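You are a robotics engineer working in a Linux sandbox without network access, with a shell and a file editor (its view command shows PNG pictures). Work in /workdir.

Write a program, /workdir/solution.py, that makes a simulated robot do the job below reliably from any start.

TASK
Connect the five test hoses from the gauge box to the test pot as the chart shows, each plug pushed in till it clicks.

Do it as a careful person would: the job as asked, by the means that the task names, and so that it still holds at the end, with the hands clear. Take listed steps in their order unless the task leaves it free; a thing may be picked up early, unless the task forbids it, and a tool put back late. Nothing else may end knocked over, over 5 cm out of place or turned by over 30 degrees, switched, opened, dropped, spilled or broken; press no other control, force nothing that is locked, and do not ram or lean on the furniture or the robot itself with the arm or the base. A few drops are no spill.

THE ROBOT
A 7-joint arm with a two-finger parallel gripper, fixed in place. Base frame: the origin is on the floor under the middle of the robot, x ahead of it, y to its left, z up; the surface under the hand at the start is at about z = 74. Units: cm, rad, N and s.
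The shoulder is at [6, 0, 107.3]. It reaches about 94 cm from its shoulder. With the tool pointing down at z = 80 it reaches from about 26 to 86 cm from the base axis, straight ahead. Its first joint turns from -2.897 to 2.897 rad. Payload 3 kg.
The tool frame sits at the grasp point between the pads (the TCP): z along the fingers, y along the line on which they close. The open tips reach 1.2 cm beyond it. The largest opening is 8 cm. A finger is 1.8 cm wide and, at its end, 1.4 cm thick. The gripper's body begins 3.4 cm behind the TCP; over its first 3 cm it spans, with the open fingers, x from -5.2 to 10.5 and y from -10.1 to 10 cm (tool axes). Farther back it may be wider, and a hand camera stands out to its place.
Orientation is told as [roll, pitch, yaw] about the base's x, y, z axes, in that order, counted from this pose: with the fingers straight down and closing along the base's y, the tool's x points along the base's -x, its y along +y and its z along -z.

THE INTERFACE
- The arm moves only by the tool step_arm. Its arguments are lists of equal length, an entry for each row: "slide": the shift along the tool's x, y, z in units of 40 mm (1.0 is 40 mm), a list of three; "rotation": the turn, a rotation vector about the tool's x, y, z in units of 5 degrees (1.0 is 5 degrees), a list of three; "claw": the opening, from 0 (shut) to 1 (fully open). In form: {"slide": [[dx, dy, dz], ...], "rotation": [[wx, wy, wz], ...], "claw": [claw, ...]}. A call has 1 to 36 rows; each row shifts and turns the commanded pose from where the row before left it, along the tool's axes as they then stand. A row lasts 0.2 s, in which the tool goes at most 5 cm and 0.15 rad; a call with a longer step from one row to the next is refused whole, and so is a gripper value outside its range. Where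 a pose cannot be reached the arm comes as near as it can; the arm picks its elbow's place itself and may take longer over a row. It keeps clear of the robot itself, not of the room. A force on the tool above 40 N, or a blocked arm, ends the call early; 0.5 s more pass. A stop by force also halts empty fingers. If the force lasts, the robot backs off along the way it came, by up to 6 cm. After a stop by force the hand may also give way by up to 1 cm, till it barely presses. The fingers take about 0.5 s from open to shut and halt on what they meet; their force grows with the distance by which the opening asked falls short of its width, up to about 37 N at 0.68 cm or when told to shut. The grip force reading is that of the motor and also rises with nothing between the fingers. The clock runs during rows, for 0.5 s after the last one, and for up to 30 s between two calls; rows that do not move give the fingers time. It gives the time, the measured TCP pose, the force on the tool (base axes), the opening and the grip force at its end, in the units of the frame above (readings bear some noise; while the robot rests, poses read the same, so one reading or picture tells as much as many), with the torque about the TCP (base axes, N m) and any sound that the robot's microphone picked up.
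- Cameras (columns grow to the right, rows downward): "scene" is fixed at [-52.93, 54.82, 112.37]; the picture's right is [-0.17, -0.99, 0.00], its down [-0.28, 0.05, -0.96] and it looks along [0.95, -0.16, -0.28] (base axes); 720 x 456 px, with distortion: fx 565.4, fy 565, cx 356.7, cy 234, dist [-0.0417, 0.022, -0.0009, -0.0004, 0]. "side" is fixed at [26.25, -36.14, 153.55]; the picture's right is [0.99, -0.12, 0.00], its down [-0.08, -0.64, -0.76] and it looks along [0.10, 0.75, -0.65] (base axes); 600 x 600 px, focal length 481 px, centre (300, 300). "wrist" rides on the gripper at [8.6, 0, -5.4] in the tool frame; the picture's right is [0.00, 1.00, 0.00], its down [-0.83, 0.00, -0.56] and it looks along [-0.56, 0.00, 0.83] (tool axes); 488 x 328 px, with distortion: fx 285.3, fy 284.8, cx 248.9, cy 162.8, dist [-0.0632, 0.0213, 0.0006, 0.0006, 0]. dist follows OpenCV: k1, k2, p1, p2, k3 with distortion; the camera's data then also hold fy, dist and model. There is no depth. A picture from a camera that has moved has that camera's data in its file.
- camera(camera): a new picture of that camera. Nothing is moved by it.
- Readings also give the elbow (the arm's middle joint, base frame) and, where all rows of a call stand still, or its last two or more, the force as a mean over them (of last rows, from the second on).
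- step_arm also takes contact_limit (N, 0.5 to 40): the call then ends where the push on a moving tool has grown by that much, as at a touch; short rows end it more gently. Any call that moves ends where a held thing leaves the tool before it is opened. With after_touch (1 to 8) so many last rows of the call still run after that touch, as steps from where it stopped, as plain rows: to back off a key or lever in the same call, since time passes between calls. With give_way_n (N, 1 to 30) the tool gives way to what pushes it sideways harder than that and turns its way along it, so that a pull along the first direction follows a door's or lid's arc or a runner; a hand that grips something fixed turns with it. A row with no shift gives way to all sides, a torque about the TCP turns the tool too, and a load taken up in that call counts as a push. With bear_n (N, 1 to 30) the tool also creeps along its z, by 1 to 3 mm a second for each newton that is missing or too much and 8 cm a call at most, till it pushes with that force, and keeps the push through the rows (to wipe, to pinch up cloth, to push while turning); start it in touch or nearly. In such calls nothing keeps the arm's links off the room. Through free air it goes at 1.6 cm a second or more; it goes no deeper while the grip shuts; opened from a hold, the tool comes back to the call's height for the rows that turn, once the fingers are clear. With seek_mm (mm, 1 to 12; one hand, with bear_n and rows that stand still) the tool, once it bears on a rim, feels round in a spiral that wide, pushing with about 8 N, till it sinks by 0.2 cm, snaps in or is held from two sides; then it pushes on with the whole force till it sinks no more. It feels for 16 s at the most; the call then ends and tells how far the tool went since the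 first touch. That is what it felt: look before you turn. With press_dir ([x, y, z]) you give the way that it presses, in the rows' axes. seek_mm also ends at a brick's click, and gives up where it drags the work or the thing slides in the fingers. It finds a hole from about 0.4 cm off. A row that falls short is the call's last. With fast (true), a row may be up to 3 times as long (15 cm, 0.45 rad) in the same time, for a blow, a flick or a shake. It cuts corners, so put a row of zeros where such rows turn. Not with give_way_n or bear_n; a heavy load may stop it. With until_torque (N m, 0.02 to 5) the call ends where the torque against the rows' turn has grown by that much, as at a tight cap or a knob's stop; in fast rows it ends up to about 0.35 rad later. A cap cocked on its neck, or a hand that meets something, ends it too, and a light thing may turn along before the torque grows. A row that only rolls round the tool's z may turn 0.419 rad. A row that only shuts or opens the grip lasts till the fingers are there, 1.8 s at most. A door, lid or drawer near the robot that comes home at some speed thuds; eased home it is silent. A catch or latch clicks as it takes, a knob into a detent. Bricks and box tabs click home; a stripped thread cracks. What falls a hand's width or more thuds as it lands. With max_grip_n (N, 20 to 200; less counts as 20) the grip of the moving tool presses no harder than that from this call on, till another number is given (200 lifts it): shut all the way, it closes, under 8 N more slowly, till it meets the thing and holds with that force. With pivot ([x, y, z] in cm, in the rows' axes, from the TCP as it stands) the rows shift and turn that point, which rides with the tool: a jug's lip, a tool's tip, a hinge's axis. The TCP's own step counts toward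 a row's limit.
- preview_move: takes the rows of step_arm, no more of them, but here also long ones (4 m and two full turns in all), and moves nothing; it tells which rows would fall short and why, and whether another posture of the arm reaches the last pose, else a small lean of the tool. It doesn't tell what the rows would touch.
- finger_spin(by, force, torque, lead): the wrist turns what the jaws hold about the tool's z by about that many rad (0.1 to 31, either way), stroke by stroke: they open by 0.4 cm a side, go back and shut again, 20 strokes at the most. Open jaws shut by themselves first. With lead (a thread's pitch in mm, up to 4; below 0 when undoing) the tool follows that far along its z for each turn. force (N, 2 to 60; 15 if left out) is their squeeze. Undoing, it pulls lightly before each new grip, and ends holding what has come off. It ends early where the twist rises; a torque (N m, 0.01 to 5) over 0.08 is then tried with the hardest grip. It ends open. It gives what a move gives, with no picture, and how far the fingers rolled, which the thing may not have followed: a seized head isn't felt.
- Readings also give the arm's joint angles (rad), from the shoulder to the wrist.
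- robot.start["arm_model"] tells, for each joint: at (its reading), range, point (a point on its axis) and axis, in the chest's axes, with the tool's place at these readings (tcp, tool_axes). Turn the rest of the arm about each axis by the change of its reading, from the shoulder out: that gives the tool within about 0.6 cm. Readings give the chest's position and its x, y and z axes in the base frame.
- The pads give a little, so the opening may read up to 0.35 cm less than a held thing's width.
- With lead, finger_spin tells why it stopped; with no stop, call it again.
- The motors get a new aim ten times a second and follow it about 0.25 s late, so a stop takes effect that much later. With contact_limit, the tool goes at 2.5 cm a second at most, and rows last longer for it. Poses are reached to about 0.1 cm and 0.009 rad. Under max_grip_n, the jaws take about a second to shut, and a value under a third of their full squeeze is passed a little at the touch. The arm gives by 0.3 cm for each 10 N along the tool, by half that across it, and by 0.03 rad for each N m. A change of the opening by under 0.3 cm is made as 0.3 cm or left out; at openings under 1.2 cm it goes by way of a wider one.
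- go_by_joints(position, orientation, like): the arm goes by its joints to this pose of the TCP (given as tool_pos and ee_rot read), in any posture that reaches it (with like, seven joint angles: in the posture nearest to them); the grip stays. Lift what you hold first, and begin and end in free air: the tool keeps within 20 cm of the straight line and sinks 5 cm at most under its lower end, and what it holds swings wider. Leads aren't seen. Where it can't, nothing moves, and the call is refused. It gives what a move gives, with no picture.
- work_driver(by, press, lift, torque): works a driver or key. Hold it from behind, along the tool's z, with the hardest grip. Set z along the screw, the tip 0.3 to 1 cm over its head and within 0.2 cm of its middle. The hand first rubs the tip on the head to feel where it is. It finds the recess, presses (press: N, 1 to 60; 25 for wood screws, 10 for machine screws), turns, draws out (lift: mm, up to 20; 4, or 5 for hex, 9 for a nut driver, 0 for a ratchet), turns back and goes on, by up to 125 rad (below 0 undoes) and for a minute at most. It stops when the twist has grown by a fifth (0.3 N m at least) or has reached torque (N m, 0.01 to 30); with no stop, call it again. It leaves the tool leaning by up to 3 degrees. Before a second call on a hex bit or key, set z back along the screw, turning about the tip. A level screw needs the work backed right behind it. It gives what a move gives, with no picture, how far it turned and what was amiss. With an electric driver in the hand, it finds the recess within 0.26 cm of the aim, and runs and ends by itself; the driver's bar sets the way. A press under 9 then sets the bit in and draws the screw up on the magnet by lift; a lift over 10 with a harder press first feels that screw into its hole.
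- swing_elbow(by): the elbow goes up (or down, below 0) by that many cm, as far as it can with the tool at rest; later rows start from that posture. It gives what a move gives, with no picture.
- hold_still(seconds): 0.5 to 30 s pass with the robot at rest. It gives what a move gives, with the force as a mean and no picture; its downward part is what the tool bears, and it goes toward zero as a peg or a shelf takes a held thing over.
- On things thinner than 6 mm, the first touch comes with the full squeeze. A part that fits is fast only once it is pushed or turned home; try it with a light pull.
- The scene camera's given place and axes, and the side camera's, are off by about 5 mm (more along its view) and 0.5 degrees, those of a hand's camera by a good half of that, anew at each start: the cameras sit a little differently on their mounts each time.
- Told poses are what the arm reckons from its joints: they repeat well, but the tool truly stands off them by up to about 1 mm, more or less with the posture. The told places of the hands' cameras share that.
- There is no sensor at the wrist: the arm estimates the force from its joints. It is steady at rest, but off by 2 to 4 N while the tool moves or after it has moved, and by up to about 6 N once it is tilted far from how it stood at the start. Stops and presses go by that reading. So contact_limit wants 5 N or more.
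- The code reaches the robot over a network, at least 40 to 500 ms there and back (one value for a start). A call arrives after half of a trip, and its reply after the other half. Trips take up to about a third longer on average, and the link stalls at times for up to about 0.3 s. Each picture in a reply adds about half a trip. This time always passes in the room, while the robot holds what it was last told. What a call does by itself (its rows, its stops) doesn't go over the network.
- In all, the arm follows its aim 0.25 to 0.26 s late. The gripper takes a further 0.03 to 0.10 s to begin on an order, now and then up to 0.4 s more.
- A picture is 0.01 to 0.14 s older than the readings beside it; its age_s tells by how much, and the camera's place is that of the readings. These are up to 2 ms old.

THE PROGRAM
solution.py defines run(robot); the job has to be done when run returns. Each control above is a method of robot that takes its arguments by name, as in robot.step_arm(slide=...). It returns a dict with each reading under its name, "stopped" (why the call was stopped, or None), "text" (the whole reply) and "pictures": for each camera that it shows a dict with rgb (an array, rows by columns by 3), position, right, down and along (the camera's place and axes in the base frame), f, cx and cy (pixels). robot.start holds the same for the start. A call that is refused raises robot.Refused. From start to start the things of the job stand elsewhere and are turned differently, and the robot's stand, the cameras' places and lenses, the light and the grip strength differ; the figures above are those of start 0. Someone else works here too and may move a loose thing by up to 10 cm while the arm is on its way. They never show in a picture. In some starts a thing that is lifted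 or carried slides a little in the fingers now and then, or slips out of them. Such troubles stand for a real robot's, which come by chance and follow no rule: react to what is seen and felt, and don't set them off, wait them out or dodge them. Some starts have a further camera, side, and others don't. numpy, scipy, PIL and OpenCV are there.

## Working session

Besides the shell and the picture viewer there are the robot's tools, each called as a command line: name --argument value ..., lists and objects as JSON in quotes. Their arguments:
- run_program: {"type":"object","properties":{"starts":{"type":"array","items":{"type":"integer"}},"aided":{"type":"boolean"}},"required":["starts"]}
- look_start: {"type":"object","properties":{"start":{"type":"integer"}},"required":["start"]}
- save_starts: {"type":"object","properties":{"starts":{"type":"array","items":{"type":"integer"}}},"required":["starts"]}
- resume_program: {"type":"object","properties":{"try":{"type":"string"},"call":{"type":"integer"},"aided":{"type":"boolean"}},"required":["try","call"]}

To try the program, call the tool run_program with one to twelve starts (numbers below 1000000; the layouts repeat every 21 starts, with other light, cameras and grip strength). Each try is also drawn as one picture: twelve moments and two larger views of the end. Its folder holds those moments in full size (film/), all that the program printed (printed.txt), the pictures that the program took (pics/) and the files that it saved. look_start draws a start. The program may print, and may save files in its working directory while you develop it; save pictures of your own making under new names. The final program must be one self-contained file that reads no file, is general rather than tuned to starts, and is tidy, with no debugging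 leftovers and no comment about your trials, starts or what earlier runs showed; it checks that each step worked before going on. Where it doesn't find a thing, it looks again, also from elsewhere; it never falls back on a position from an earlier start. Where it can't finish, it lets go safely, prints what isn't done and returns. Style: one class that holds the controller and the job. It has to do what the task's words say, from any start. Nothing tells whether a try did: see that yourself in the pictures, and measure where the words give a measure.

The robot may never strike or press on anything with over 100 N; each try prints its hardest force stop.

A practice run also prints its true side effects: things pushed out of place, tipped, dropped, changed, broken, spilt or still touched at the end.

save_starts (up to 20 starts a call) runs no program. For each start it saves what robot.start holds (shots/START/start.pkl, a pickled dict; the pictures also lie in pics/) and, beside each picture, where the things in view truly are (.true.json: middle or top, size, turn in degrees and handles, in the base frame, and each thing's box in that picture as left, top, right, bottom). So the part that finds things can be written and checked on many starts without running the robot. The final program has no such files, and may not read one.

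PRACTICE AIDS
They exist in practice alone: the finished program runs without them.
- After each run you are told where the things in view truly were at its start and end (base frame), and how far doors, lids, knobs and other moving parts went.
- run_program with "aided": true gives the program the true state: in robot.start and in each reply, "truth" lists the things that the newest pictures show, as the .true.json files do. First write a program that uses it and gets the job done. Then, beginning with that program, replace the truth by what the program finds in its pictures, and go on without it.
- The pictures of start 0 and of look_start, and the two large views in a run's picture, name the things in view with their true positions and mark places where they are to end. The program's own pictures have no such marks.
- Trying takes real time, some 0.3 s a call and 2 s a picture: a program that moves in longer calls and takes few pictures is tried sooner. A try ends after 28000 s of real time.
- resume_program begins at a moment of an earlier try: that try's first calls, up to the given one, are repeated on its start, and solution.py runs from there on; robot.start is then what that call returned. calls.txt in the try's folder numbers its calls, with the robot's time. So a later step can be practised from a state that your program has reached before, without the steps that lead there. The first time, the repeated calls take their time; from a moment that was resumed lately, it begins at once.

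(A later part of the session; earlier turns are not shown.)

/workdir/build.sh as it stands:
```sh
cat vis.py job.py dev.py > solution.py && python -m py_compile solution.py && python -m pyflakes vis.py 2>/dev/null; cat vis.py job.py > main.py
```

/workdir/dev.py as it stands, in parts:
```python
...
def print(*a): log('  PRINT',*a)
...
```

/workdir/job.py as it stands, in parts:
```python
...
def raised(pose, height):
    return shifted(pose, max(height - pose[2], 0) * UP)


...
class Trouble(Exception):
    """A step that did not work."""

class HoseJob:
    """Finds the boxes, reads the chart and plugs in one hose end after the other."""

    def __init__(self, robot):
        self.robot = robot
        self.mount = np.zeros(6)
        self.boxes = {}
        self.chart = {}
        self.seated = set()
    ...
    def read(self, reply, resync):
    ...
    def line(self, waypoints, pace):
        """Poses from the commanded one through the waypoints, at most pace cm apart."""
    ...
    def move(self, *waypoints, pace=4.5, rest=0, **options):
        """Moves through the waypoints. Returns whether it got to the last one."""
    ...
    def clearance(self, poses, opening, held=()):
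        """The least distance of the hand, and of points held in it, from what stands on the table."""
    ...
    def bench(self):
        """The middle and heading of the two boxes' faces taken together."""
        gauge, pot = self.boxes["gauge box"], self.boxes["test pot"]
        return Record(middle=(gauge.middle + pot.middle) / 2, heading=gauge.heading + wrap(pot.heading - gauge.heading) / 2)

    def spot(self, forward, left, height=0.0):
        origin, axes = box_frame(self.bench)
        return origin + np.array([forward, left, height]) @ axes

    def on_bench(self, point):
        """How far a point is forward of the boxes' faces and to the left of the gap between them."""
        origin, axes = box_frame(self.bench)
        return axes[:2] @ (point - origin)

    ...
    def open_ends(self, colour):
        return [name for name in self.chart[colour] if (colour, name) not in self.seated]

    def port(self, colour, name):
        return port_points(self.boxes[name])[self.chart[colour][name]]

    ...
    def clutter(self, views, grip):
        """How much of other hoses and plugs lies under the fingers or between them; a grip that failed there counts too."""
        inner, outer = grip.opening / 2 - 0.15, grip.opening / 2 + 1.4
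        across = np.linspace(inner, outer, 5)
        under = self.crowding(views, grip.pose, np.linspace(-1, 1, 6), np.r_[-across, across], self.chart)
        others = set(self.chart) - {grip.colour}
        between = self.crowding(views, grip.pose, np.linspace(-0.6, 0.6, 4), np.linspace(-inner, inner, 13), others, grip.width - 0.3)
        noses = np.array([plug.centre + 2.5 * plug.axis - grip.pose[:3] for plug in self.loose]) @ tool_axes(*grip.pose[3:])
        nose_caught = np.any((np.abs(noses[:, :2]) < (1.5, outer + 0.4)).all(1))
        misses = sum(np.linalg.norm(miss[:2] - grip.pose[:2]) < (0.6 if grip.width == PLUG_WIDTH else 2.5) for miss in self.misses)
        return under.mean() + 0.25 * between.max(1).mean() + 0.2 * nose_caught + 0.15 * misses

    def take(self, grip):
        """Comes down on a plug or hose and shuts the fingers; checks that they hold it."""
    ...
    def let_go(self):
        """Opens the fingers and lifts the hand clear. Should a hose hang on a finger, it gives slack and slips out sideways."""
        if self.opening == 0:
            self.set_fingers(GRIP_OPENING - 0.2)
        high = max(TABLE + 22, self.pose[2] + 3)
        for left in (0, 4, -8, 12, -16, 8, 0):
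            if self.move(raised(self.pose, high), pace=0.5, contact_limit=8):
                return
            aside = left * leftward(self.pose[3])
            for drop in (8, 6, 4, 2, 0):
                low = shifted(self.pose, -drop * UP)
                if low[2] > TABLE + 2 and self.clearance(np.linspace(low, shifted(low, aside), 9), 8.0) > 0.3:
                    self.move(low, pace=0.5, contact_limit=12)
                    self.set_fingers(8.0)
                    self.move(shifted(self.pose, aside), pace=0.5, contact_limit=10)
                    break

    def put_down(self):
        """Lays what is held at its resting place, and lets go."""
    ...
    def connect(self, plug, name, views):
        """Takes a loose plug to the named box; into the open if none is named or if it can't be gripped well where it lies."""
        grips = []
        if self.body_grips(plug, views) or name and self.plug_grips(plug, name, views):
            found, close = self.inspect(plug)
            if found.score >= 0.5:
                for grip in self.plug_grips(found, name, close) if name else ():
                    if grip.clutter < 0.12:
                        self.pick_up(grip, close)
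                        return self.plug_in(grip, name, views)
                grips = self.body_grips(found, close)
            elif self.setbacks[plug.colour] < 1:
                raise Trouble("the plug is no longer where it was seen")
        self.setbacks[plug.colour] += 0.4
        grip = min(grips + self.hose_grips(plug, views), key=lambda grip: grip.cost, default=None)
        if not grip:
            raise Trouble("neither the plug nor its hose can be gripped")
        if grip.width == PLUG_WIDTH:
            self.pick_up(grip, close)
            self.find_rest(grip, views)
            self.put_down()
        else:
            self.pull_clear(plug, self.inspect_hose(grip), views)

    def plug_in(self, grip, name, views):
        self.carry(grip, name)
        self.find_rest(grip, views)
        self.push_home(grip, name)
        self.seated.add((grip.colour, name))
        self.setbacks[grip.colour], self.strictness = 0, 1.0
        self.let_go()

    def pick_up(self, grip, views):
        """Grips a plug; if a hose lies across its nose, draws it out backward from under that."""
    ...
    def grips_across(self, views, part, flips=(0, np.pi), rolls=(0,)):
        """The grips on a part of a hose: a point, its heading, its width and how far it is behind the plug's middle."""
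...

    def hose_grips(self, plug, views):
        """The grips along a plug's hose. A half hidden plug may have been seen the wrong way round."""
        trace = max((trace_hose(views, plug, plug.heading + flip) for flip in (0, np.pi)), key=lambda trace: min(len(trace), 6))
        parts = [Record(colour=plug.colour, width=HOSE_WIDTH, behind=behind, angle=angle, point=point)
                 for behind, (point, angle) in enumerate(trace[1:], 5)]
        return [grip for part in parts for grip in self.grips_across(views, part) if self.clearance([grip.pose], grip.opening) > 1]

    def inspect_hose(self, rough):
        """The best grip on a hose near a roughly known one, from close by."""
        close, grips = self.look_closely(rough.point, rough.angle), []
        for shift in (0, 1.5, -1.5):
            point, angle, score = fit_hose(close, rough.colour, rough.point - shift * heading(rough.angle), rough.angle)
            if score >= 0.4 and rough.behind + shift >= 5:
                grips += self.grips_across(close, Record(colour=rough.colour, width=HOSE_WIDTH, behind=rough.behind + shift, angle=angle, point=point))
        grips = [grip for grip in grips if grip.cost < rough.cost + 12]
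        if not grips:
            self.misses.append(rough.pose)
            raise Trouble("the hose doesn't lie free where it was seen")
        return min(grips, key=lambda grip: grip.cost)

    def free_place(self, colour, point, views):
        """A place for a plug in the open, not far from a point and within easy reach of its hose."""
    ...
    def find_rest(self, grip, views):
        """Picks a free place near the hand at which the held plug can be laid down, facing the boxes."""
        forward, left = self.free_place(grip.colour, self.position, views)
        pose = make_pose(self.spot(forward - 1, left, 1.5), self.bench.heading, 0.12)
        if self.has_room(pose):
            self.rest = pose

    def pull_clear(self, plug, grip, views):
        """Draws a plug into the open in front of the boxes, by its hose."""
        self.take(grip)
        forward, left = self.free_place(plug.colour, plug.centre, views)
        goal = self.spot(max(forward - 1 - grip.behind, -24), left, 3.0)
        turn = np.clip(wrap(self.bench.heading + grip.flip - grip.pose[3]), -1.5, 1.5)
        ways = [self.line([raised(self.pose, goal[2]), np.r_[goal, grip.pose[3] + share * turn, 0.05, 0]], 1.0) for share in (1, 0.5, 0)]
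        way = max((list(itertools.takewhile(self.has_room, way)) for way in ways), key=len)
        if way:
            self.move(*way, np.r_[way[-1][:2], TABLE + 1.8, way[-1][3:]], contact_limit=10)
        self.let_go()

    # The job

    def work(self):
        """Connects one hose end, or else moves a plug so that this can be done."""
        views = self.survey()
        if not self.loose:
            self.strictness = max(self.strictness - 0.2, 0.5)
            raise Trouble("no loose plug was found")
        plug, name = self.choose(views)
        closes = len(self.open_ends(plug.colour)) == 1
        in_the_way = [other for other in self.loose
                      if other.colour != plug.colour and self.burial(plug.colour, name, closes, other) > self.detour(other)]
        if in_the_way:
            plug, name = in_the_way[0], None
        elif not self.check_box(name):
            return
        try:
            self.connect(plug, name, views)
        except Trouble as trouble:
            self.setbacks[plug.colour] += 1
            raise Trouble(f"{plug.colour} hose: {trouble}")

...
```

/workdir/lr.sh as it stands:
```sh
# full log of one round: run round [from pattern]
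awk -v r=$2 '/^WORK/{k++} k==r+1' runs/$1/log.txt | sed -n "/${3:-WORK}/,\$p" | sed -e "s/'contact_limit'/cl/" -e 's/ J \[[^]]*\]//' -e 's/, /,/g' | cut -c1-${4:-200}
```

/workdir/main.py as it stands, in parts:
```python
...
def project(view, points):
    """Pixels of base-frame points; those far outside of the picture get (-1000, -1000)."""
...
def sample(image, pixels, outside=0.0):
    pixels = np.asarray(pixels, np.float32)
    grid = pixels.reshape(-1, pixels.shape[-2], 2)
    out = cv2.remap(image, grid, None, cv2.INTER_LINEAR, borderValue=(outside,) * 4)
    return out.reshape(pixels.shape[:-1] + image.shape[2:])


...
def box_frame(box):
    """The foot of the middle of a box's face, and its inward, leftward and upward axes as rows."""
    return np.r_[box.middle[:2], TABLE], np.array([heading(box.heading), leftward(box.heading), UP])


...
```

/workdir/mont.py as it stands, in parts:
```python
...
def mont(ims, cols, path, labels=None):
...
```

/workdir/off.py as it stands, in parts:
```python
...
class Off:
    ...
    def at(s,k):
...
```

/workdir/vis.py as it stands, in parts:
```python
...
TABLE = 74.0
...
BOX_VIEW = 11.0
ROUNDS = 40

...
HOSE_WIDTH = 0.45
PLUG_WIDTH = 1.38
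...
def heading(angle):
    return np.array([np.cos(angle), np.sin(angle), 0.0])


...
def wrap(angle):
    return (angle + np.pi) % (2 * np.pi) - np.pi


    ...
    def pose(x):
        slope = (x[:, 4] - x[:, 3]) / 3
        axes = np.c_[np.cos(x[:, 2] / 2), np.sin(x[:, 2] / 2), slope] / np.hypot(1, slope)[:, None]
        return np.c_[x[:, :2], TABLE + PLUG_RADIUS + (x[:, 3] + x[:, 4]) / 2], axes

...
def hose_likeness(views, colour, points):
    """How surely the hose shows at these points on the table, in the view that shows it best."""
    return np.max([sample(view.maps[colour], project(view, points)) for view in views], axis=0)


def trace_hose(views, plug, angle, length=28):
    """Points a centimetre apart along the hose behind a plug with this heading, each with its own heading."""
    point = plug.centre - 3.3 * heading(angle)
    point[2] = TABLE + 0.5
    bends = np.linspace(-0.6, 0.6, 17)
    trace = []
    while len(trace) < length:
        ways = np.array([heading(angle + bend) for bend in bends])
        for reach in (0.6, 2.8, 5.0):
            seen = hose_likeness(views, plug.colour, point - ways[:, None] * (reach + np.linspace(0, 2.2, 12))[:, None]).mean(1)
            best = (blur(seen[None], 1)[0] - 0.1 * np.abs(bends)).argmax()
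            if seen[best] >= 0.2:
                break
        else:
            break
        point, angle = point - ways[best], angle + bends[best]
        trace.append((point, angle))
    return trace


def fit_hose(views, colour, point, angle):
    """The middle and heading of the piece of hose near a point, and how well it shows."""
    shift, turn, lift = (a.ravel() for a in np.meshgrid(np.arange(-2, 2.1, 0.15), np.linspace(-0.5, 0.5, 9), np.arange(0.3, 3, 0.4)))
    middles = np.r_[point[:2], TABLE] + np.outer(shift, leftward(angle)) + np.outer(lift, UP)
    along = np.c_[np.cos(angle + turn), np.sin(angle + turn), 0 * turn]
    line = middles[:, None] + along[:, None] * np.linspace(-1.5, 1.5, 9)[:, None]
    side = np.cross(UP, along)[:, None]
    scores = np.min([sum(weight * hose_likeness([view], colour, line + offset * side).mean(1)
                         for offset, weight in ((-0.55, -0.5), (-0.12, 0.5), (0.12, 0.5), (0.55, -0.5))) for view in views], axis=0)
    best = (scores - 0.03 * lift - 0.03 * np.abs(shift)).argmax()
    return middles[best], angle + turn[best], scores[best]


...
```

```bash
cd /workdir && cat mont.py && cat > top.py <<'E'
# top view stitched from the wide survey pictures: run:round ...
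from off import *
from mont import mont
import sys
def top(j,views,s=5.2):
    f,l=np.meshgrid(np.arange(14,-34,-1/s),np.arange(50,-50,-1/s),indexing='ij')
    o,ax=box_frame(j.bench); P=o+np.dstack([f,l,0*f+0.4])@ax
    best=np.full(f.shape,9.); out=np.zeros(f.shape+(3,),np.uint8)
    for v in views[:3]:
        px=project(v,P); r=np.abs(px/v.matrix[:2,2]-1); e=np.where(r.max(2)<1,r[...,0],8)
        im=sample(v.rgb,px); m=e<best; out[m]=im[m]; best=np.minimum(best,e)
    return out
if __name__=='__main__':
    ims=[];tags=[]
    for a in sys.argv[1:]:
        run,ks=a.split(':'); o=Off('*'+run)
        for k in ks.split(','):
            v=o.at(int(k)); ims.append(top(o.j,v)); tags.append(f'{run[-3:]} L{int(run[-3:])%21} r{k}')
    mont(ims,3,'tmp/a.png',tags)
E
python - <<'E'
import glob,collections
L=collections.defaultdict(list)
for d in sorted(glob.glob('/workdir/runs/01[2-8]*')):
    n=int(d.split('start')[1].split('_')[0]); L[n%21].append(d.split('/')[-1])
for k in sorted(L): print(k,*L[k])
E
```

```text
import pickle, numpy as np, cv2, sys
def load(s): return pickle.load(open(f'shots/{s}/start.pkl','rb'))
def mont(ims, cols, path, labels=None):
    h=max(i.shape[0] for i in ims); w=max(i.shape[1] for i in ims)
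    rows=(len(ims)+cols-1)//cols
    M=np.zeros((rows*h,cols*w,3),np.uint8)
    for k,i in enumerate(ims):
        i=np.ascontiguousarray(i).copy()
        if i.ndim==2: i=np.dstack([i]*3)
        if labels: cv2.putText(i,str(labels[k]),(5,20),0,0.6,(255,0,255),2)
        M[k//cols*h:k//cols*h+i.shape[0],k%cols*w:k%cols*w+i.shape[1]]=i
    cv2.imwrite(path,M[...,::-1])
if __name__=='__main__':
    for a in range(0,24,6):
        mont([load(s)['pictures']['scene']['rgb'] for s in range(a,a+6)],2,f'tmp/scene{a}.png',list(range(a,a+6)))
    for a in range(0,24,12):
        mont([load(s)['pictures']['wrist']['rgb'] for s in range(a,a+12)],3,f'tmp/wrist{a}.png',list(range(a,a+12)))
    for s in range(40):
        d=load(s); p=d['pictures']
        print(s,list(p),d['tool_pos'],d['ee_rot'],d['chest position'],p['scene']['position'],p['scene']['f'],p['scene']['rgb'].shape,p['wrist']['f'],p['wrist']['rgb'].shape, p['side']['position'] if 'side' in p else None)
0 016_start147 017_start168 018_start189
1 013_start127 017_start169 018_start190
2 016_start149
3 012_start108 016_start150 018_start192
4 012_start109 013_start130 015_start130 016_start151 017_start172 018_start193
5 013_start131 017_start173 018_start194
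6 012_start111 013_start132 017_start174 018_start195
7 012_start112 013_start133 016_start154 017_start175
8 012_start113 016_start155
9 012_start114 013_start135 017_start177 018_start198
10 013_start136 017_start178 018_start199
11 016_start158
12 012_start117 016_start159
13 013_start139 017_start181 018_start202
14 013_start140 017_start182 018_start203
15 013_start141 017_start183
16 012_start121 016_start163
17 012_start122 013_start143 014_start143 016_start164
18 012_start123 013_start144 017_start186 018_start207
19 012_start124 016_start166
20 012_start125 016_start167 018_start209
```

```bash
cd /workdir && python top.py 018_start189:0 018_start190:0 016_start149:0 018_start192:0 018_start193:0 018_start194:0 018_start195:0 017_start175:0 016_start155:0 018_start198:0 018_start199:0 016_start158:0 && cp tmp/a.png tmp/b.png && python top.py 016_start159:0 018_start202:0 018_start203:0 017_start183:0 016_start163:0 016_start164:0 018_start207:0 016_start166:0 018_start209:0
```

```text
(no output)
```

View /workdir/tmp/b.png

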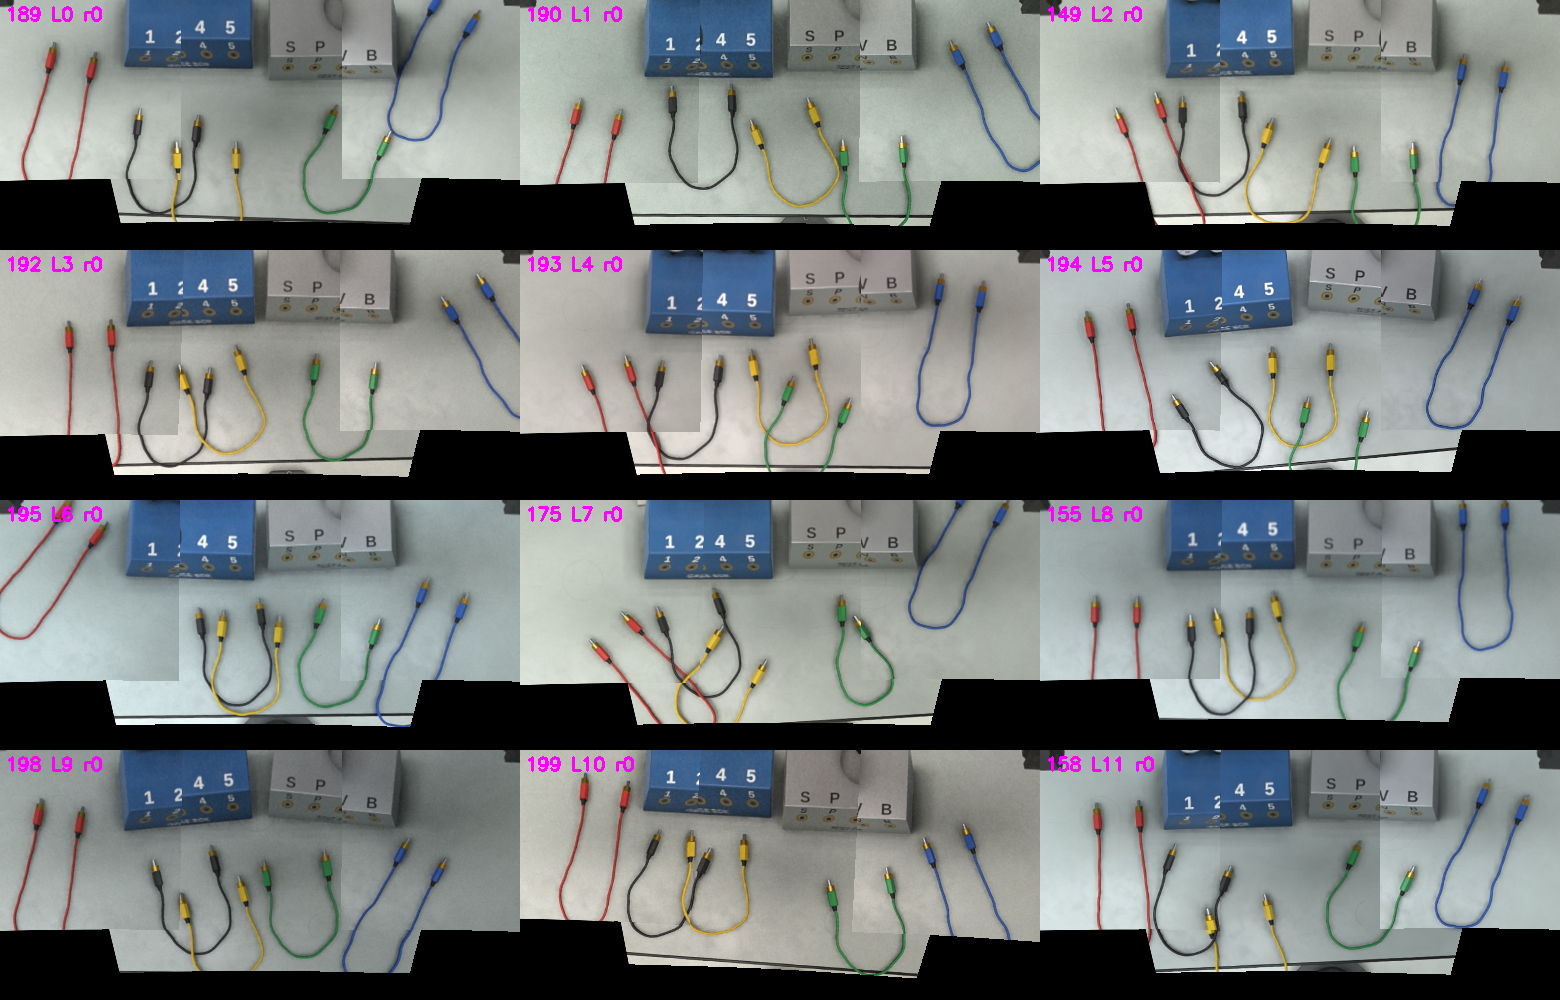

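View /workdir/tmp/a.png

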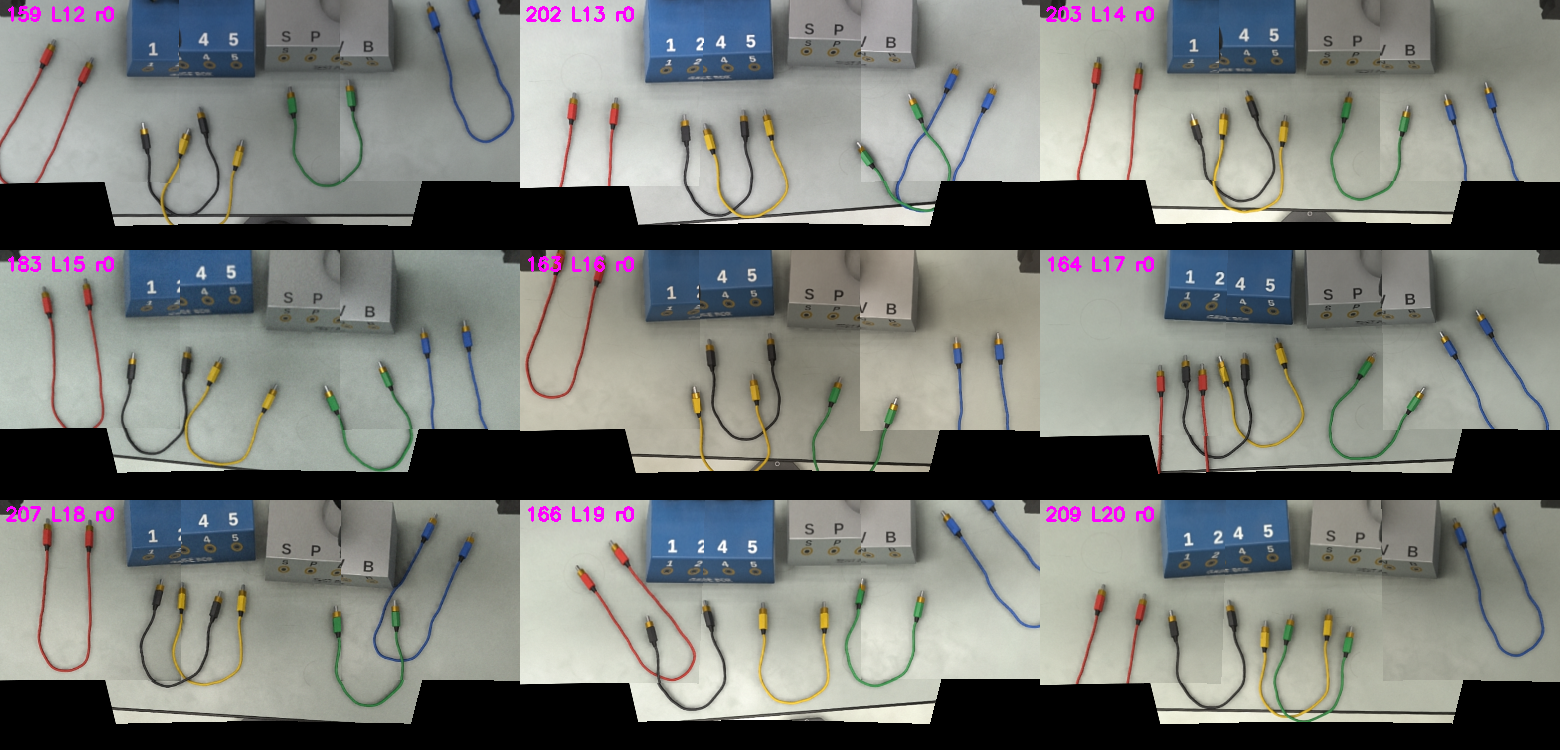

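```bash
cd /workdir && sh lr.sh 018_start199 7 TAKE 220; sh lr.sh 018_start199 8 WORK 220 | head -8; sh lr.sh 018_start199 10 TAKE 220; grep -l "passed its limit" runs/01[2-8]*/log.txt; cat runs/018_start199/calls.txt | sed -n '1,3p'
```

```text
  TAKE at [-14.0,0.0] z75.4 yaw -42 tilt 0.05 op 4.3 cost 7.7 BODY 1.2
    #201 t473.9 n9  [30.06,45.33,79.95] F [-0.5,-1.0,0.5] op 4.29  
    #202 t476.7 n10 {cl: 10} [30.11,45.37,75.44] F [0.5,0.1,0.0] op 4.32  
    #203 t478.0 n1  [30.11,45.39,75.48] F [0.2,0.7,0.4] op 1.4  
  TO [-18.0,-6.0]
    #204 t484.6 n15 {cl: 11} [31.24,37.86,82.07] F [-0.9,0.7,-2.1] op 1.4  
    #205 t488.0 n13 {cl: 8} [31.26,37.82,75.95] F [1.2,0.6,0.2] op 1.4  
    #206 t489.2 n1  [31.27,37.76,75.92] F [0.9,0.1,-0.4] op 2.4  
    #207 t497.3 n36 {cl: 8} [31.16,37.87,93.59] F [0.3,1.3,-2.6] op 2.43  
    #208 t499.2 n5 {cl: 8} [31.16,37.91,95.99] F [0.6,3.1,-5.0] op 2.43  
WORK t499.2 real 1226 cpu 31 pic 60
    #209 t501.6 n10  [51.66,33.13,100.04] F [0.5,-2.9,-3.4] op 2.08 stopped in row 8: the force on the tool passed its limit at 48 N (the readings are from after the stop); the commanded pose is now the measured one {'he
  PRINT Trying again: the arm was held up on its way.
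    #210 t503.6 n6 {cl: 8} [51.49,33.45,103.2] F [-0.6,0.2,-0.6] op 2.38  
    #211 t507.2 n13  [28.92,63.77,87.25] F [-0.2,-0.3,-0.9] op 2.38  
    #212 picture 61
    #213 t510.1 n4  [30.45,62.17,87.26] F [-0.4,0.0,0.1] op 2.38  
    #214 picture 62
  TAKE at [-8.0,16.0] z75.4 yaw -7 tilt 0.05 op 3.2 cost 8.2 HOSE 7
    #255 t598.9 n6  [23.06,59.32,79.96] F [0.4,-1.2,1.2] op 3.21  
    #256 t601.9 n10 {cl: 10} [23.14,59.42,75.74] F [2.0,0.5,7.2] op 3.21  
    #257 t603.1 n1  [23.25,59.3,75.7] F [2.3,-3.0,8.3] op 0.35  
  TO [-18.0,17.0]
    #258 t605.7 n19 {cl: 10} [22.11,58.3,77.26] F [-1.1,-2.7,-0.8] op 0.32 stopped in row 5: the force on the tool changed by as much as was asked; the commanded pose now lies on the row's line,as far along as the tool g
    #259 t607.0 n1  [22.12,58.33,77.3] F [-0.6,-1.2,-0.9] op 2.43  
    #260 t615.1 n36 {cl: 8} [22.25,58.25,95.01] F [-0.1,-0.1,-1.1] op 2.43  
    #261 t616.4 n2 {cl: 8} [22.22,58.27,95.98] F [-0.9,-0.5,-0.4] op 2.43  
runs/012_start112/log.txt
runs/012_start122/log.txt
runs/012_start125/log.txt
runs/013_start141/log.txt
runs/016_start150/log.txt
runs/017_start168/log.txt
runs/018_start199/log.txt
1 3.2 s step_arm
2 3.5 s camera
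3 7.1 s step_arm
```

```bash
nproc; free -g | head -2; which gcc cc g++ clang tcc rustc go; python -c "import numba" ; python --version; pip list 2>/dev/null | head -30
```

```text
2
               total        used        free      shared  buff/cache   available
Mem:               3           0           3           0           0           3
Python 3.13.15which: no gcc in (/usr/local/sbin:/usr/local/bin:/usr/sbin:/usr/bin:/sbin:/bin)
which: no cc in (/usr/local/sbin:/usr/local/bin:/usr/sbin:/usr/bin:/sbin:/bin)
which: no g++ in (/usr/local/sbin:/usr/local/bin:/usr/sbin:/usr/bin:/sbin:/bin)
which: no clang in (/usr/local/sbin:/usr/local/bin:/usr/sbin:/usr/bin:/sbin:/bin)
which: no tcc in (/usr/local/sbin:/usr/local/bin:/usr/sbin:/usr/bin:/sbin:/bin)
which: no rustc in (/usr/local/sbin:/usr/local/bin:/usr/sbin:/usr/bin:/sbin:/bin)
which: no go in (/usr/local/sbin:/usr/local/bin:/usr/sbin:/usr/bin:/sbin:/bin)
Traceback (most recent call last):
  File "<string>", line 1, in <module>
    import numba
ModuleNotFoundError: No module named 'numba'
```

```bash
cd /workdir && python - <<'E'
import re
v=open('vis.py').read()
old=v[v.index('def trace_hose'):v.index('    bends = np.linspace(-0.6, 0.6, 17)')]
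v=v.replace(old,'''def trace_hose(views, colour, point, angle, length):
    """Points a centimetre apart along a hose, back from a point where it has this heading, each with its own heading."""
''')
v=v.replace("seen = hose_likeness(views, plug.colour, point - ways","seen = hose_likeness(views, colour, point - ways")
v=v.replace("""        point, angle = point - ways[best], angle + bends[best]
""","""        point, angle = point - ways[best], angle + bends[best]
        point[2] = max(point[2] - 0.4, TABLE + 0.5)
""")
v=v.replace("ROUNDS = 40","ROUNDS = 50")
open('vis.py','w').write(v)

j=open('job.py').read()
j=j.replace("if grip.clutter < 0.12:","if grip.clutter < 0.05:")
j=j.replace("""        high = max(TABLE + 22, self.pose[2] + 3)
        for left in (0, 4, -8, 12, -16, 8, 0):
            if self.move(raised(self.pose, high), pace=0.5, contact_limit=8):""","""        high = max(TABLE + 27, self.pose[2] + 3)
        for left in (0, 4, -8, 12, -16, 8, 0):
            if self.move(raised(self.pose, high), pace=0.75, contact_limit=8):""")
old=j[j.index('    def hose_grips'):j.index('    def inspect_hose')]
j=j.replace(old,'''    def hose_grips(self, colour, trace, views):
        """The grips along a trace of a hose that starts some five centimetres behind the middle of its loose plug."""
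        parts = [Record(colour=colour, width=HOSE_WIDTH, behind=behind, angle=angle, point=point) for behind, (point, angle) in enumerate(trace, 5)]
        return [grip for part in parts for grip in self.grips_across(views, part) if self.clearance([grip.pose], grip.opening) > 1]

''')
j=j.replace("""        grip = min(grips + self.hose_grips(plug, views), key=lambda grip: grip.cost, default=None)
        if not grip:
            raise Trouble("neither the plug nor its hose can be gripped")
        if grip.width == PLUG_WIDTH:
""","""        grips += self.hose_grips(plug.colour, trace_from_plug(views, plug), views)
        grip = min(grips, key=lambda grip: grip.cost, default=None)
        if not grip or grip.cost > 40 and len(self.open_ends(plug.colour)) == 1:
            self.haul_in(plug.colour, views)
        elif grip.width == PLUG_WIDTH:
""")
old=j[j.index('    def pull_clear'):j.index('    # The job')]
j=j.replace(old,'''    def drag(self, grip, goal, turn):
        """Takes a hose and draws it low over the table toward a point, turning the hand as far as there is room."""
        self.take(grip)
        ways = [self.line([raised(self.pose, goal[2]), np.r_[goal, grip.pose[3] + share * turn, 0.05, 0]], 1.0) for share in (1, 0.5, 0)]
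        way = max((list(itertools.takewhile(self.has_room, way)) for way in ways), key=len)
        if way:
            self.move(*way, np.r_[way[-1][:2], TABLE + 1.8, way[-1][3:]], contact_limit=10)
        self.let_go()

    def pull_clear(self, plug, grip, views):
        """Draws a plug into the open in front of the boxes, by its hose."""
        forward, left = self.free_place(plug.colour, plug.centre, views)
        turn = np.clip(wrap(self.bench.heading + grip.flip - grip.pose[3]), -1.5, 1.5)
        self.drag(grip, self.spot(max(forward - 1 - grip.behind, -24), left, 3.0), turn)

    def haul_in(self, colour, views):
        """Draws a loose end that is hidden or out of reach toward a free part of its hose, which is traced from the seated end."""
        grips, self.searched = [], 0
        for name in set(self.boxes) - set(self.open_ends(colour)):
            boot = self.port(colour, name) - 5 * heading(self.boxes[name].heading)
            trace = trace_hose(views, colour, boot, self.boxes[name].heading, 60)
            trace = [(point, angle + np.pi) for point, angle in itertools.takewhile(lambda part: self.on_bench(part[0])[0] > -27, trace)]
            grips = self.hose_grips(colour, trace[-5:6:-1], views)
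        if not grips:
            raise Trouble("neither the plug nor its hose can be gripped")
        grip = self.inspect_hose(min(grips, key=lambda grip: grip.cost))
        onward = grip.point + 6 * heading(grip.angle)

        def cost(place):
            hauled, strain = np.linalg.norm(place - onward) - 6, np.linalg.norm(place - boot) - (len(trace) - grip.behind)
            return 3 * max(strain, 0) - min(hauled, grip.behind + 12) + 0.4 * np.linalg.norm(place - grip.point)

        self.drag(grip, min((self.spot(forward, left, 3.0) for forward in range(-24, -9, 2) for left in range(-38, 39, 2)), key=cost), 0)

''')
j=j.replace("""        if not self.loose:
            self.strictness = max(self.strictness - 0.2, 0.5)
            raise Trouble("no loose plug was found")
""","""        if not self.loose:
            colour = min(filter(self.open_ends, self.chart), key=lambda colour: self.setbacks[colour])
            self.setbacks[colour] += 1
            self.strictness = max(self.strictness - 0.2, 0.5)
            return self.haul_in(colour, views)
""")
open('job.py','w').write(j)
v=open('vis.py').read()
v=v.replace('''def fit_hose(''','''def trace_from_plug(views, plug):
    """The trace of a loose plug's hose. A half hidden plug may have been seen the wrong way round."""
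    starts = [(np.r_[plug.centre[:2], TABLE + 0.5] - 3.3 * heading(angle), angle) for angle in (plug.heading, plug.heading + np.pi)]
    return max((trace_hose(views, plug.colour, *start, 28) for start in starts), key=lambda trace: min(len(trace), 6))[1:]


def fit_hose(''')
open('vis.py','w').write(v)
E
sh build.sh
cat > t20.py <<'E'
# offline: what haul_in would do: run:round:colour
from off import *
from top import top
from mont import mont
import sys
ims=[];tags=[]
for a in sys.argv[1:]:
    run,k,colour=a.split(':'); o=Off('*'+run); v=o.at(int(k)); j=o.j
    colour=next(c for c in j.chart if c.startswith(colour))
    s=7; im=np.ascontiguousarray(top(j,v,s))
    def px(p): f,l=j.on_bench(p); return int((50-l)*s),int((14-f)*s)
    hg=j.hose_grips
    def spy(c,trace,views):
        for p,_ in trace: cv2.circle(im,px(p),1,(255,255,255),-1)
        return hg(c,trace,views)
    j.hose_grips=spy; j.inspect_hose=lambda g:g
    def drag(g,goal,turn):
        cv2.arrowedLine(im,px(g.point),px(goal),(255,0,255),2); print(a,'cost %.1f behind %d flip %.0f'%(g.cost,g.behind,g.flip),np.round(j.on_bench(g.point)),np.round(j.on_bench(goal)))
    j.drag=drag; t=time.time()
    try: j.haul_in(colour,v)
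    except Trouble as e: print(a,e)
    print(' %.1f s'%(time.time()-t))
    ims.append(im[50:,90:-90]); tags.append(a)
mont(ims,3,'tmp/a.png',tags)
E
python t20.py 018_start189:13:red 018_start189:5:bla 018_start189:8:bla 018_start199:20:bla 018_start199:28:bla 016_start147:11:yel 016_start147:16:yel 017_start169:10:bla 018_start199:13:yel
```

```text
018_start189:13:red neither the plug nor its hose can be gripped
 0.3 s
018_start189:5:bla cost 24.4 behind 23 flip 0 [-11.   7.] [-10.   2.]
 0.7 s
018_start189:8:bla cost 29.4 behind 29 flip 0 [-11.   7.] [-10.   2.]
 0.6 s
018_start199:20:bla neither the plug nor its hose can be gripped
 0.0 s
018_start199:28:bla cost 23.6 behind 12 flip 0 [-7. 19.] [-22.  -2.]
 0.3 s
016_start147:11:yel cost 13.0 behind 11 flip 0 [-11.   4.] [-24. -20.]
 0.8 s
016_start147:16:yel cost 18.3 behind 11 flip 0 [-10.   4.] [-24. -20.]
 1.7 sTraceback (most recent call last):
  File "/workdir/t20.py", line 20, in <module>
    try: j.haul_in(colour,v)
         ~~~~~~~~~^^^^^^^^^^
  File "<string>", line 1148, in haul_in
  File "/workdir/t20.py", line 15, in spy
    return hg(c,trace,views)
  File "<string>", line 1086, in hose_grips
  File "<string>", line 1072, in grips_across
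  File "<string>", line 892, in clutter
ValueError: matmul: Input operand 1 has a mismatch in its core dimension 0, with gufunc signature (n?,k),(k,m?)->(n?,m?) (size 3 is different from 0)
```

View /workdir/tmp/a.png

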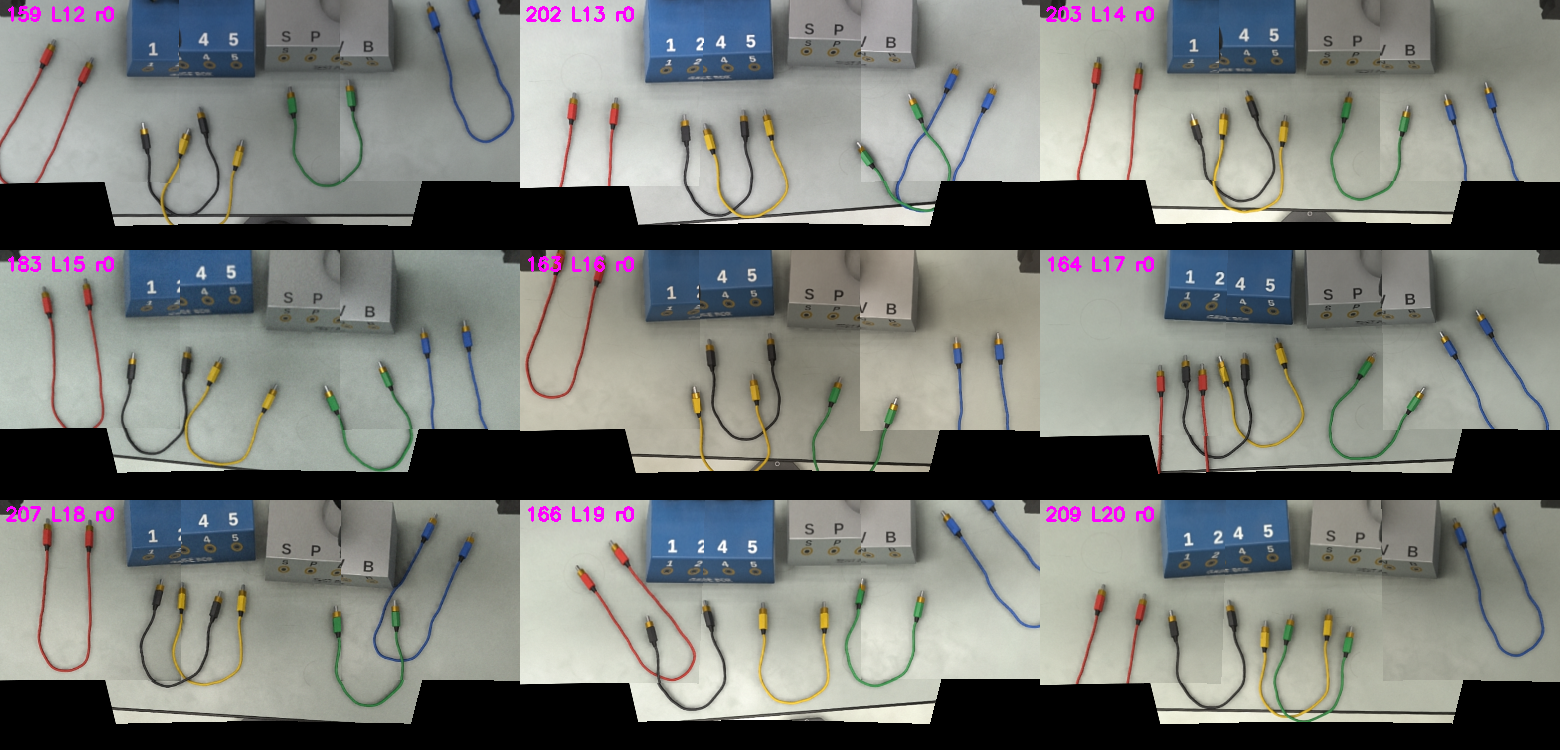

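```bash
cd /workdir && python - <<'E'
j=open('job.py').read()
j=j.replace("noses = np.array([plug.centre + 2.5 * plug.axis - grip.pose[:3] for plug in self.loose]) @","noses = np.reshape([plug.centre + 2.5 * plug.axis - grip.pose[:3] for plug in self.loose], (-1, 3)) @")
open('job.py','w').write(j)
t=open('t20.py').read()
t=t.replace("from top import top","from top import top\nimport off\nTH=off.trace_hose")
t=t.replace("    hg=j.hose_grips\n","""    hg=j.hose_grips
    def th(*a):
        tr=TH(*a)
        for p,_ in tr: cv2.circle(im,px(p),2,(0,255,255),-1)
        return tr
    off.trace_hose=th
""")
open('t20.py','w').write(t)
E
sh build.sh; python t20.py 018_start189:13:red 018_start189:5:bla 018_start189:8:bla 018_start199:20:bla 018_start199:28:bla 016_start147:11:yel 016_start147:16:yel 017_start169:10:bla 018_start199:13:yel
```

```text
018_start189:13:red neither the plug nor its hose can be gripped
 0.3 s
018_start189:5:bla cost 24.4 behind 23 flip 0 [-11.   7.] [-10.   2.]
 0.4 s
018_start189:8:bla cost 29.4 behind 29 flip 0 [-11.   7.] [-10.   2.]
 0.4 s
018_start199:20:bla neither the plug nor its hose can be gripped
 0.0 s
018_start199:28:bla cost 23.6 behind 12 flip 0 [-7. 19.] [-22.  -2.]
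 0.3 s
016_start147:11:yel cost 13.0 behind 11 flip 0 [-11.   4.] [-24. -20.]
 0.8 s
016_start147:16:yel cost 18.3 behind 11 flip 0 [-10.   4.] [-24. -20.]
 0.9 s
017_start169:10:bla cost 6.8 behind 5 flip 0 [-22.  -9.] [-10.   2.]
 0.5 s
018_start199:13:yel neither the plug nor its hose can be gripped
 0.0 s
```

View /workdir/tmp/a.png

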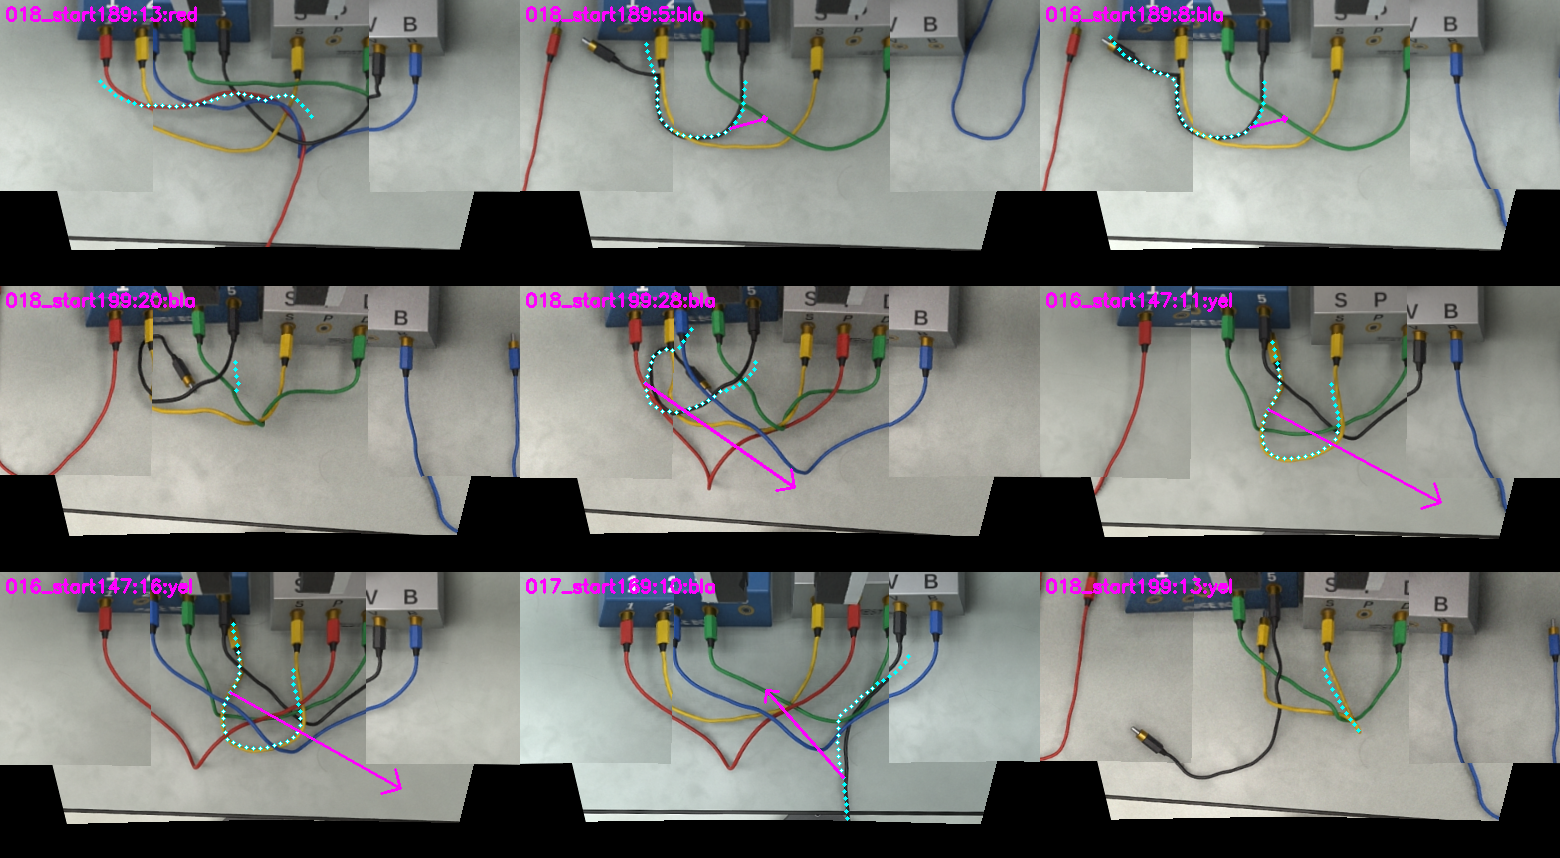

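```bash
cd /workdir && cp vis_018.py vis.py && python - <<'E'
v=open('vis.py').read()
v=v.replace("ROUNDS = 40","ROUNDS = 50")
v=v.replace('''def fit_hose(''','''def flood_hose(views, colour, floor, start):
    """Points on a hose over a floor grid of 0.25 cm, each with its heading and its distance along the hose from a start."""
    disc = cv2.getStructuringElement(cv2.MORPH_ELLIPSE, (9, 9))
    shown = hose_likeness(views, colour, floor) > 0.5
    band = cv2.dilate(shown.astype(np.uint8), disc)
    reached = (np.linalg.norm((floor - start)[..., :2], axis=2) < 3).astype(np.uint8)
    distance = np.zeros(shown.shape)
    for step in range(3, 70):
        reached = cv2.dilate(reached, disc) & band
        distance[(reached > 0) & (distance == 0)] = step
    points, distances = floor[shown & (distance > 0)], distance[shown & (distance > 0)]
    for point, far in zip(points[::8], distances[::8]):
        near = np.linalg.norm(points - point, axis=1) < 1.5
        middle = points[near].mean(0)
        onward = distances[near] @ (points[near] - middle)
        yield middle, np.arctan2(onward[1], onward[0]), far


def fit_hose(''')
open('vis.py','w').write(v)

j=open('job.py').read()
old=j[j.index('    def hose_grips'):j.index('    def inspect_hose')]
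j=j.replace(old,'''    def grips_along(self, views, parts):
        return [grip for part in parts for grip in self.grips_across(views, part) if self.clearance([grip.pose], grip.opening) > 1]

    def hose_grips(self, plug, views):
        """The grips along a plug's hose. A half hidden plug may have been seen the wrong way round."""
        trace = max((trace_hose(views, plug, plug.heading + flip) for flip in (0, np.pi)), key=lambda trace: min(len(trace), 6))
        return self.grips_along(views, [Record(colour=plug.colour, width=HOSE_WIDTH, behind=behind, angle=angle, point=point, boot=None)
                                        for behind, (point, angle) in enumerate(trace[1:], 5)])

    def hauling_grips(self, colour, views):
        """The grips along a hose that is followed from its seated plug's boot, if it has a seated plug."""
        origin, axes = box_frame(self.bench)
        floor = origin + np.dstack(np.broadcast_arrays(np.arange(-27, 12, 0.25)[:, None], np.arange(-50, 50, 0.25), 0.5)) @ axes
        parts = []
        for name in set(self.boxes) - set(self.open_ends(colour)):
            boot = self.port(colour, name) - 5 * heading(self.boxes[name].heading)
            flood = list(flood_hose(views[:3], colour, floor, boot))
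            end = max((far for _, _, far in flood), default=0)
            parts += [Record(colour=colour, width=HOSE_WIDTH, behind=end - far, angle=angle, point=point, boot=boot, slack=far)
                      for point, angle, far in flood if 8 <= far <= end - 5 and self.on_bench(point)[0] > -23]
        return self.grips_along(views, parts)

''')
old=j[j.index("        grips += self.hose_grips(plug.colour"):j.index("    def plug_in(")]
j=j.replace(old,'''        grips += self.hose_grips(plug, views)
        if all(grip.cost > 25 for grip in grips):
            grips += self.hauling_grips(plug.colour, views)
        grip = cheapest(grips)
        if grip.width == PLUG_WIDTH:
            self.pick_up(grip, close)
            self.find_rest(grip, views)
            self.put_down()
        elif grip.boot is None:
            self.pull_clear(plug, self.inspect_hose(grip), views)
        else:
            self.haul_in(grip)

''')
old=j[j.index('    def haul_in'):j.index('    # The job')]
j=j.replace(old,'''    def haul_in(self, rough):
        """Draws a hose's loose end out from where it is hidden or can't be reached, without straining the seated end."""
        grip = self.inspect_hose(rough)
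        onward = grip.point + 12 * heading(grip.angle)

        def cost(place):
            hauled = min(np.linalg.norm(place - onward) - 12, max(grip.behind + 3, 14))
            strain = max(np.linalg.norm(place - rough.boot) - rough.slack, 0)
            return 3 * strain - hauled + 0.4 * np.linalg.norm(place - grip.point) + 0.25 * self.on_bench(place)[0]

        self.searched = 0
        self.drag(grip, min((self.spot(forward, left, 3.0) for forward in range(-24, -9, 2) for left in range(-38, 39, 2)), key=cost), 0)

''')
j=j.replace("return self.haul_in(colour, views)","return self.haul_in(cheapest(self.hauling_grips(colour, views)))")
j=j.replace('''        if way:
            self.move(*way, np.r_[way[-1][:2], TABLE + 1.8, way[-1][3:]], contact_limit=10)
        self.let_go()''','''        if not way or not self.move(*way, np.r_[way[-1][:2], TABLE + 1.8, way[-1][3:]], contact_limit=10):
            self.misses.append(grip.pose)
        self.let_go()''')
j=j.replace('''class HoseJob:''','''def cheapest(grips):
    if not grips:
        raise Trouble("neither the plug nor its hose can be gripped")
    return min(grips, key=lambda grip: grip.cost)


class HoseJob:''')
j=j.replace('''            raise Trouble("the hose doesn't lie free where it was seen")
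        return min(grips, key=lambda grip: grip.cost)''','''            raise Trouble("the hose doesn't lie free where it was seen")
        return cheapest(grips)''')
open('job.py','w').write(j)
E
sh build.sh
cat > t20.py <<'E'
# offline: what haul_in would do: run:round:colour
from off import *
from top import top
from mont import mont
import sys
ims=[];tags=[]
for a in sys.argv[1:]:
    run,k,colour=a.split(':'); o=Off('*'+run); v=o.at(int(k)); j=o.j
    colour=next(c for c in j.chart if c.startswith(colour))
    s=7; im=np.ascontiguousarray(top(j,v,s))
    def px(p): f,l=j.on_bench(p); return int((50-l)*s),int((14-f)*s)
    ga=j.grips_along
    def spy(views,parts):
        for p in parts: cv2.line(im,px(p.point),px(p.point+0.6*heading(p.angle)),(255,255,255),1)
        return ga(views,parts)
    j.grips_along=spy; j.inspect_hose=lambda g:g
    def drag(g,goal,turn):
        cv2.arrowedLine(im,px(g.point),px(goal),(255,0,255),2); print(a,'cost %.1f behind %d slack %d flip %.0f'%(g.cost,g.behind,g.slack,g.flip),np.round(j.on_bench(g.point)),np.round(j.on_bench(goal)))
    j.drag=drag; t=time.time()
    try: j.haul_in(cheapest(j.hauling_grips(colour,v)))
    except Trouble as e: print(a,e)
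    print(' %.1f s'%(time.time()-t))
    ims.append(im[50:,90:-90]); tags.append(a)
mont(ims,3,'tmp/a.png',tags)
E
python t20.py 018_start189:13:red 018_start189:5:bla 018_start189:8:bla 018_start199:20:bla 018_start199:28:bla 016_start147:11:yel 016_start147:16:yel 017_start169:10:bla 018_start199:13:yel
```

```text
018_start189:13:red cost 6.2 behind 5 slack 41 flip 0 [-23.  -4.] [-14. -16.]
 1.1 s
018_start189:5:bla cost 23.6 behind 23 slack 8 flip 0 [-11.   6.] [-10.  -0.]
 0.7 s
018_start189:8:bla cost 26.0 behind 23 slack 8 flip 0 [-12.   7.] [-10.  -0.]
 0.6 s
018_start199:20:bla cost 17.7 behind 8 slack 9 flip 3 [-9. 11.] [-10.  -2.]
 0.4 s
018_start199:28:bla cost 17.3 behind 8 slack 10 flip 3 [-10.  11.] [-10.  -4.]
 0.5 s
016_start147:11:yel cost 11.4 behind 8 slack 22 flip 0 [-10.   4.] [-24.   4.]
 1.3 s
016_start147:16:yel cost 9.6 behind 9 slack 22 flip 0 [-10.   4.] [-24.   6.]
 1.4 s
017_start169:10:bla cost 7.2 behind 6 slack 19 flip 0 [-20.  -9.] [-18. -30.]
 0.8 s
018_start199:13:yel cost 11.5 behind 11 slack 10 flip 0 [-17.  -4.] [-10.   6.]
 0.6 s
```

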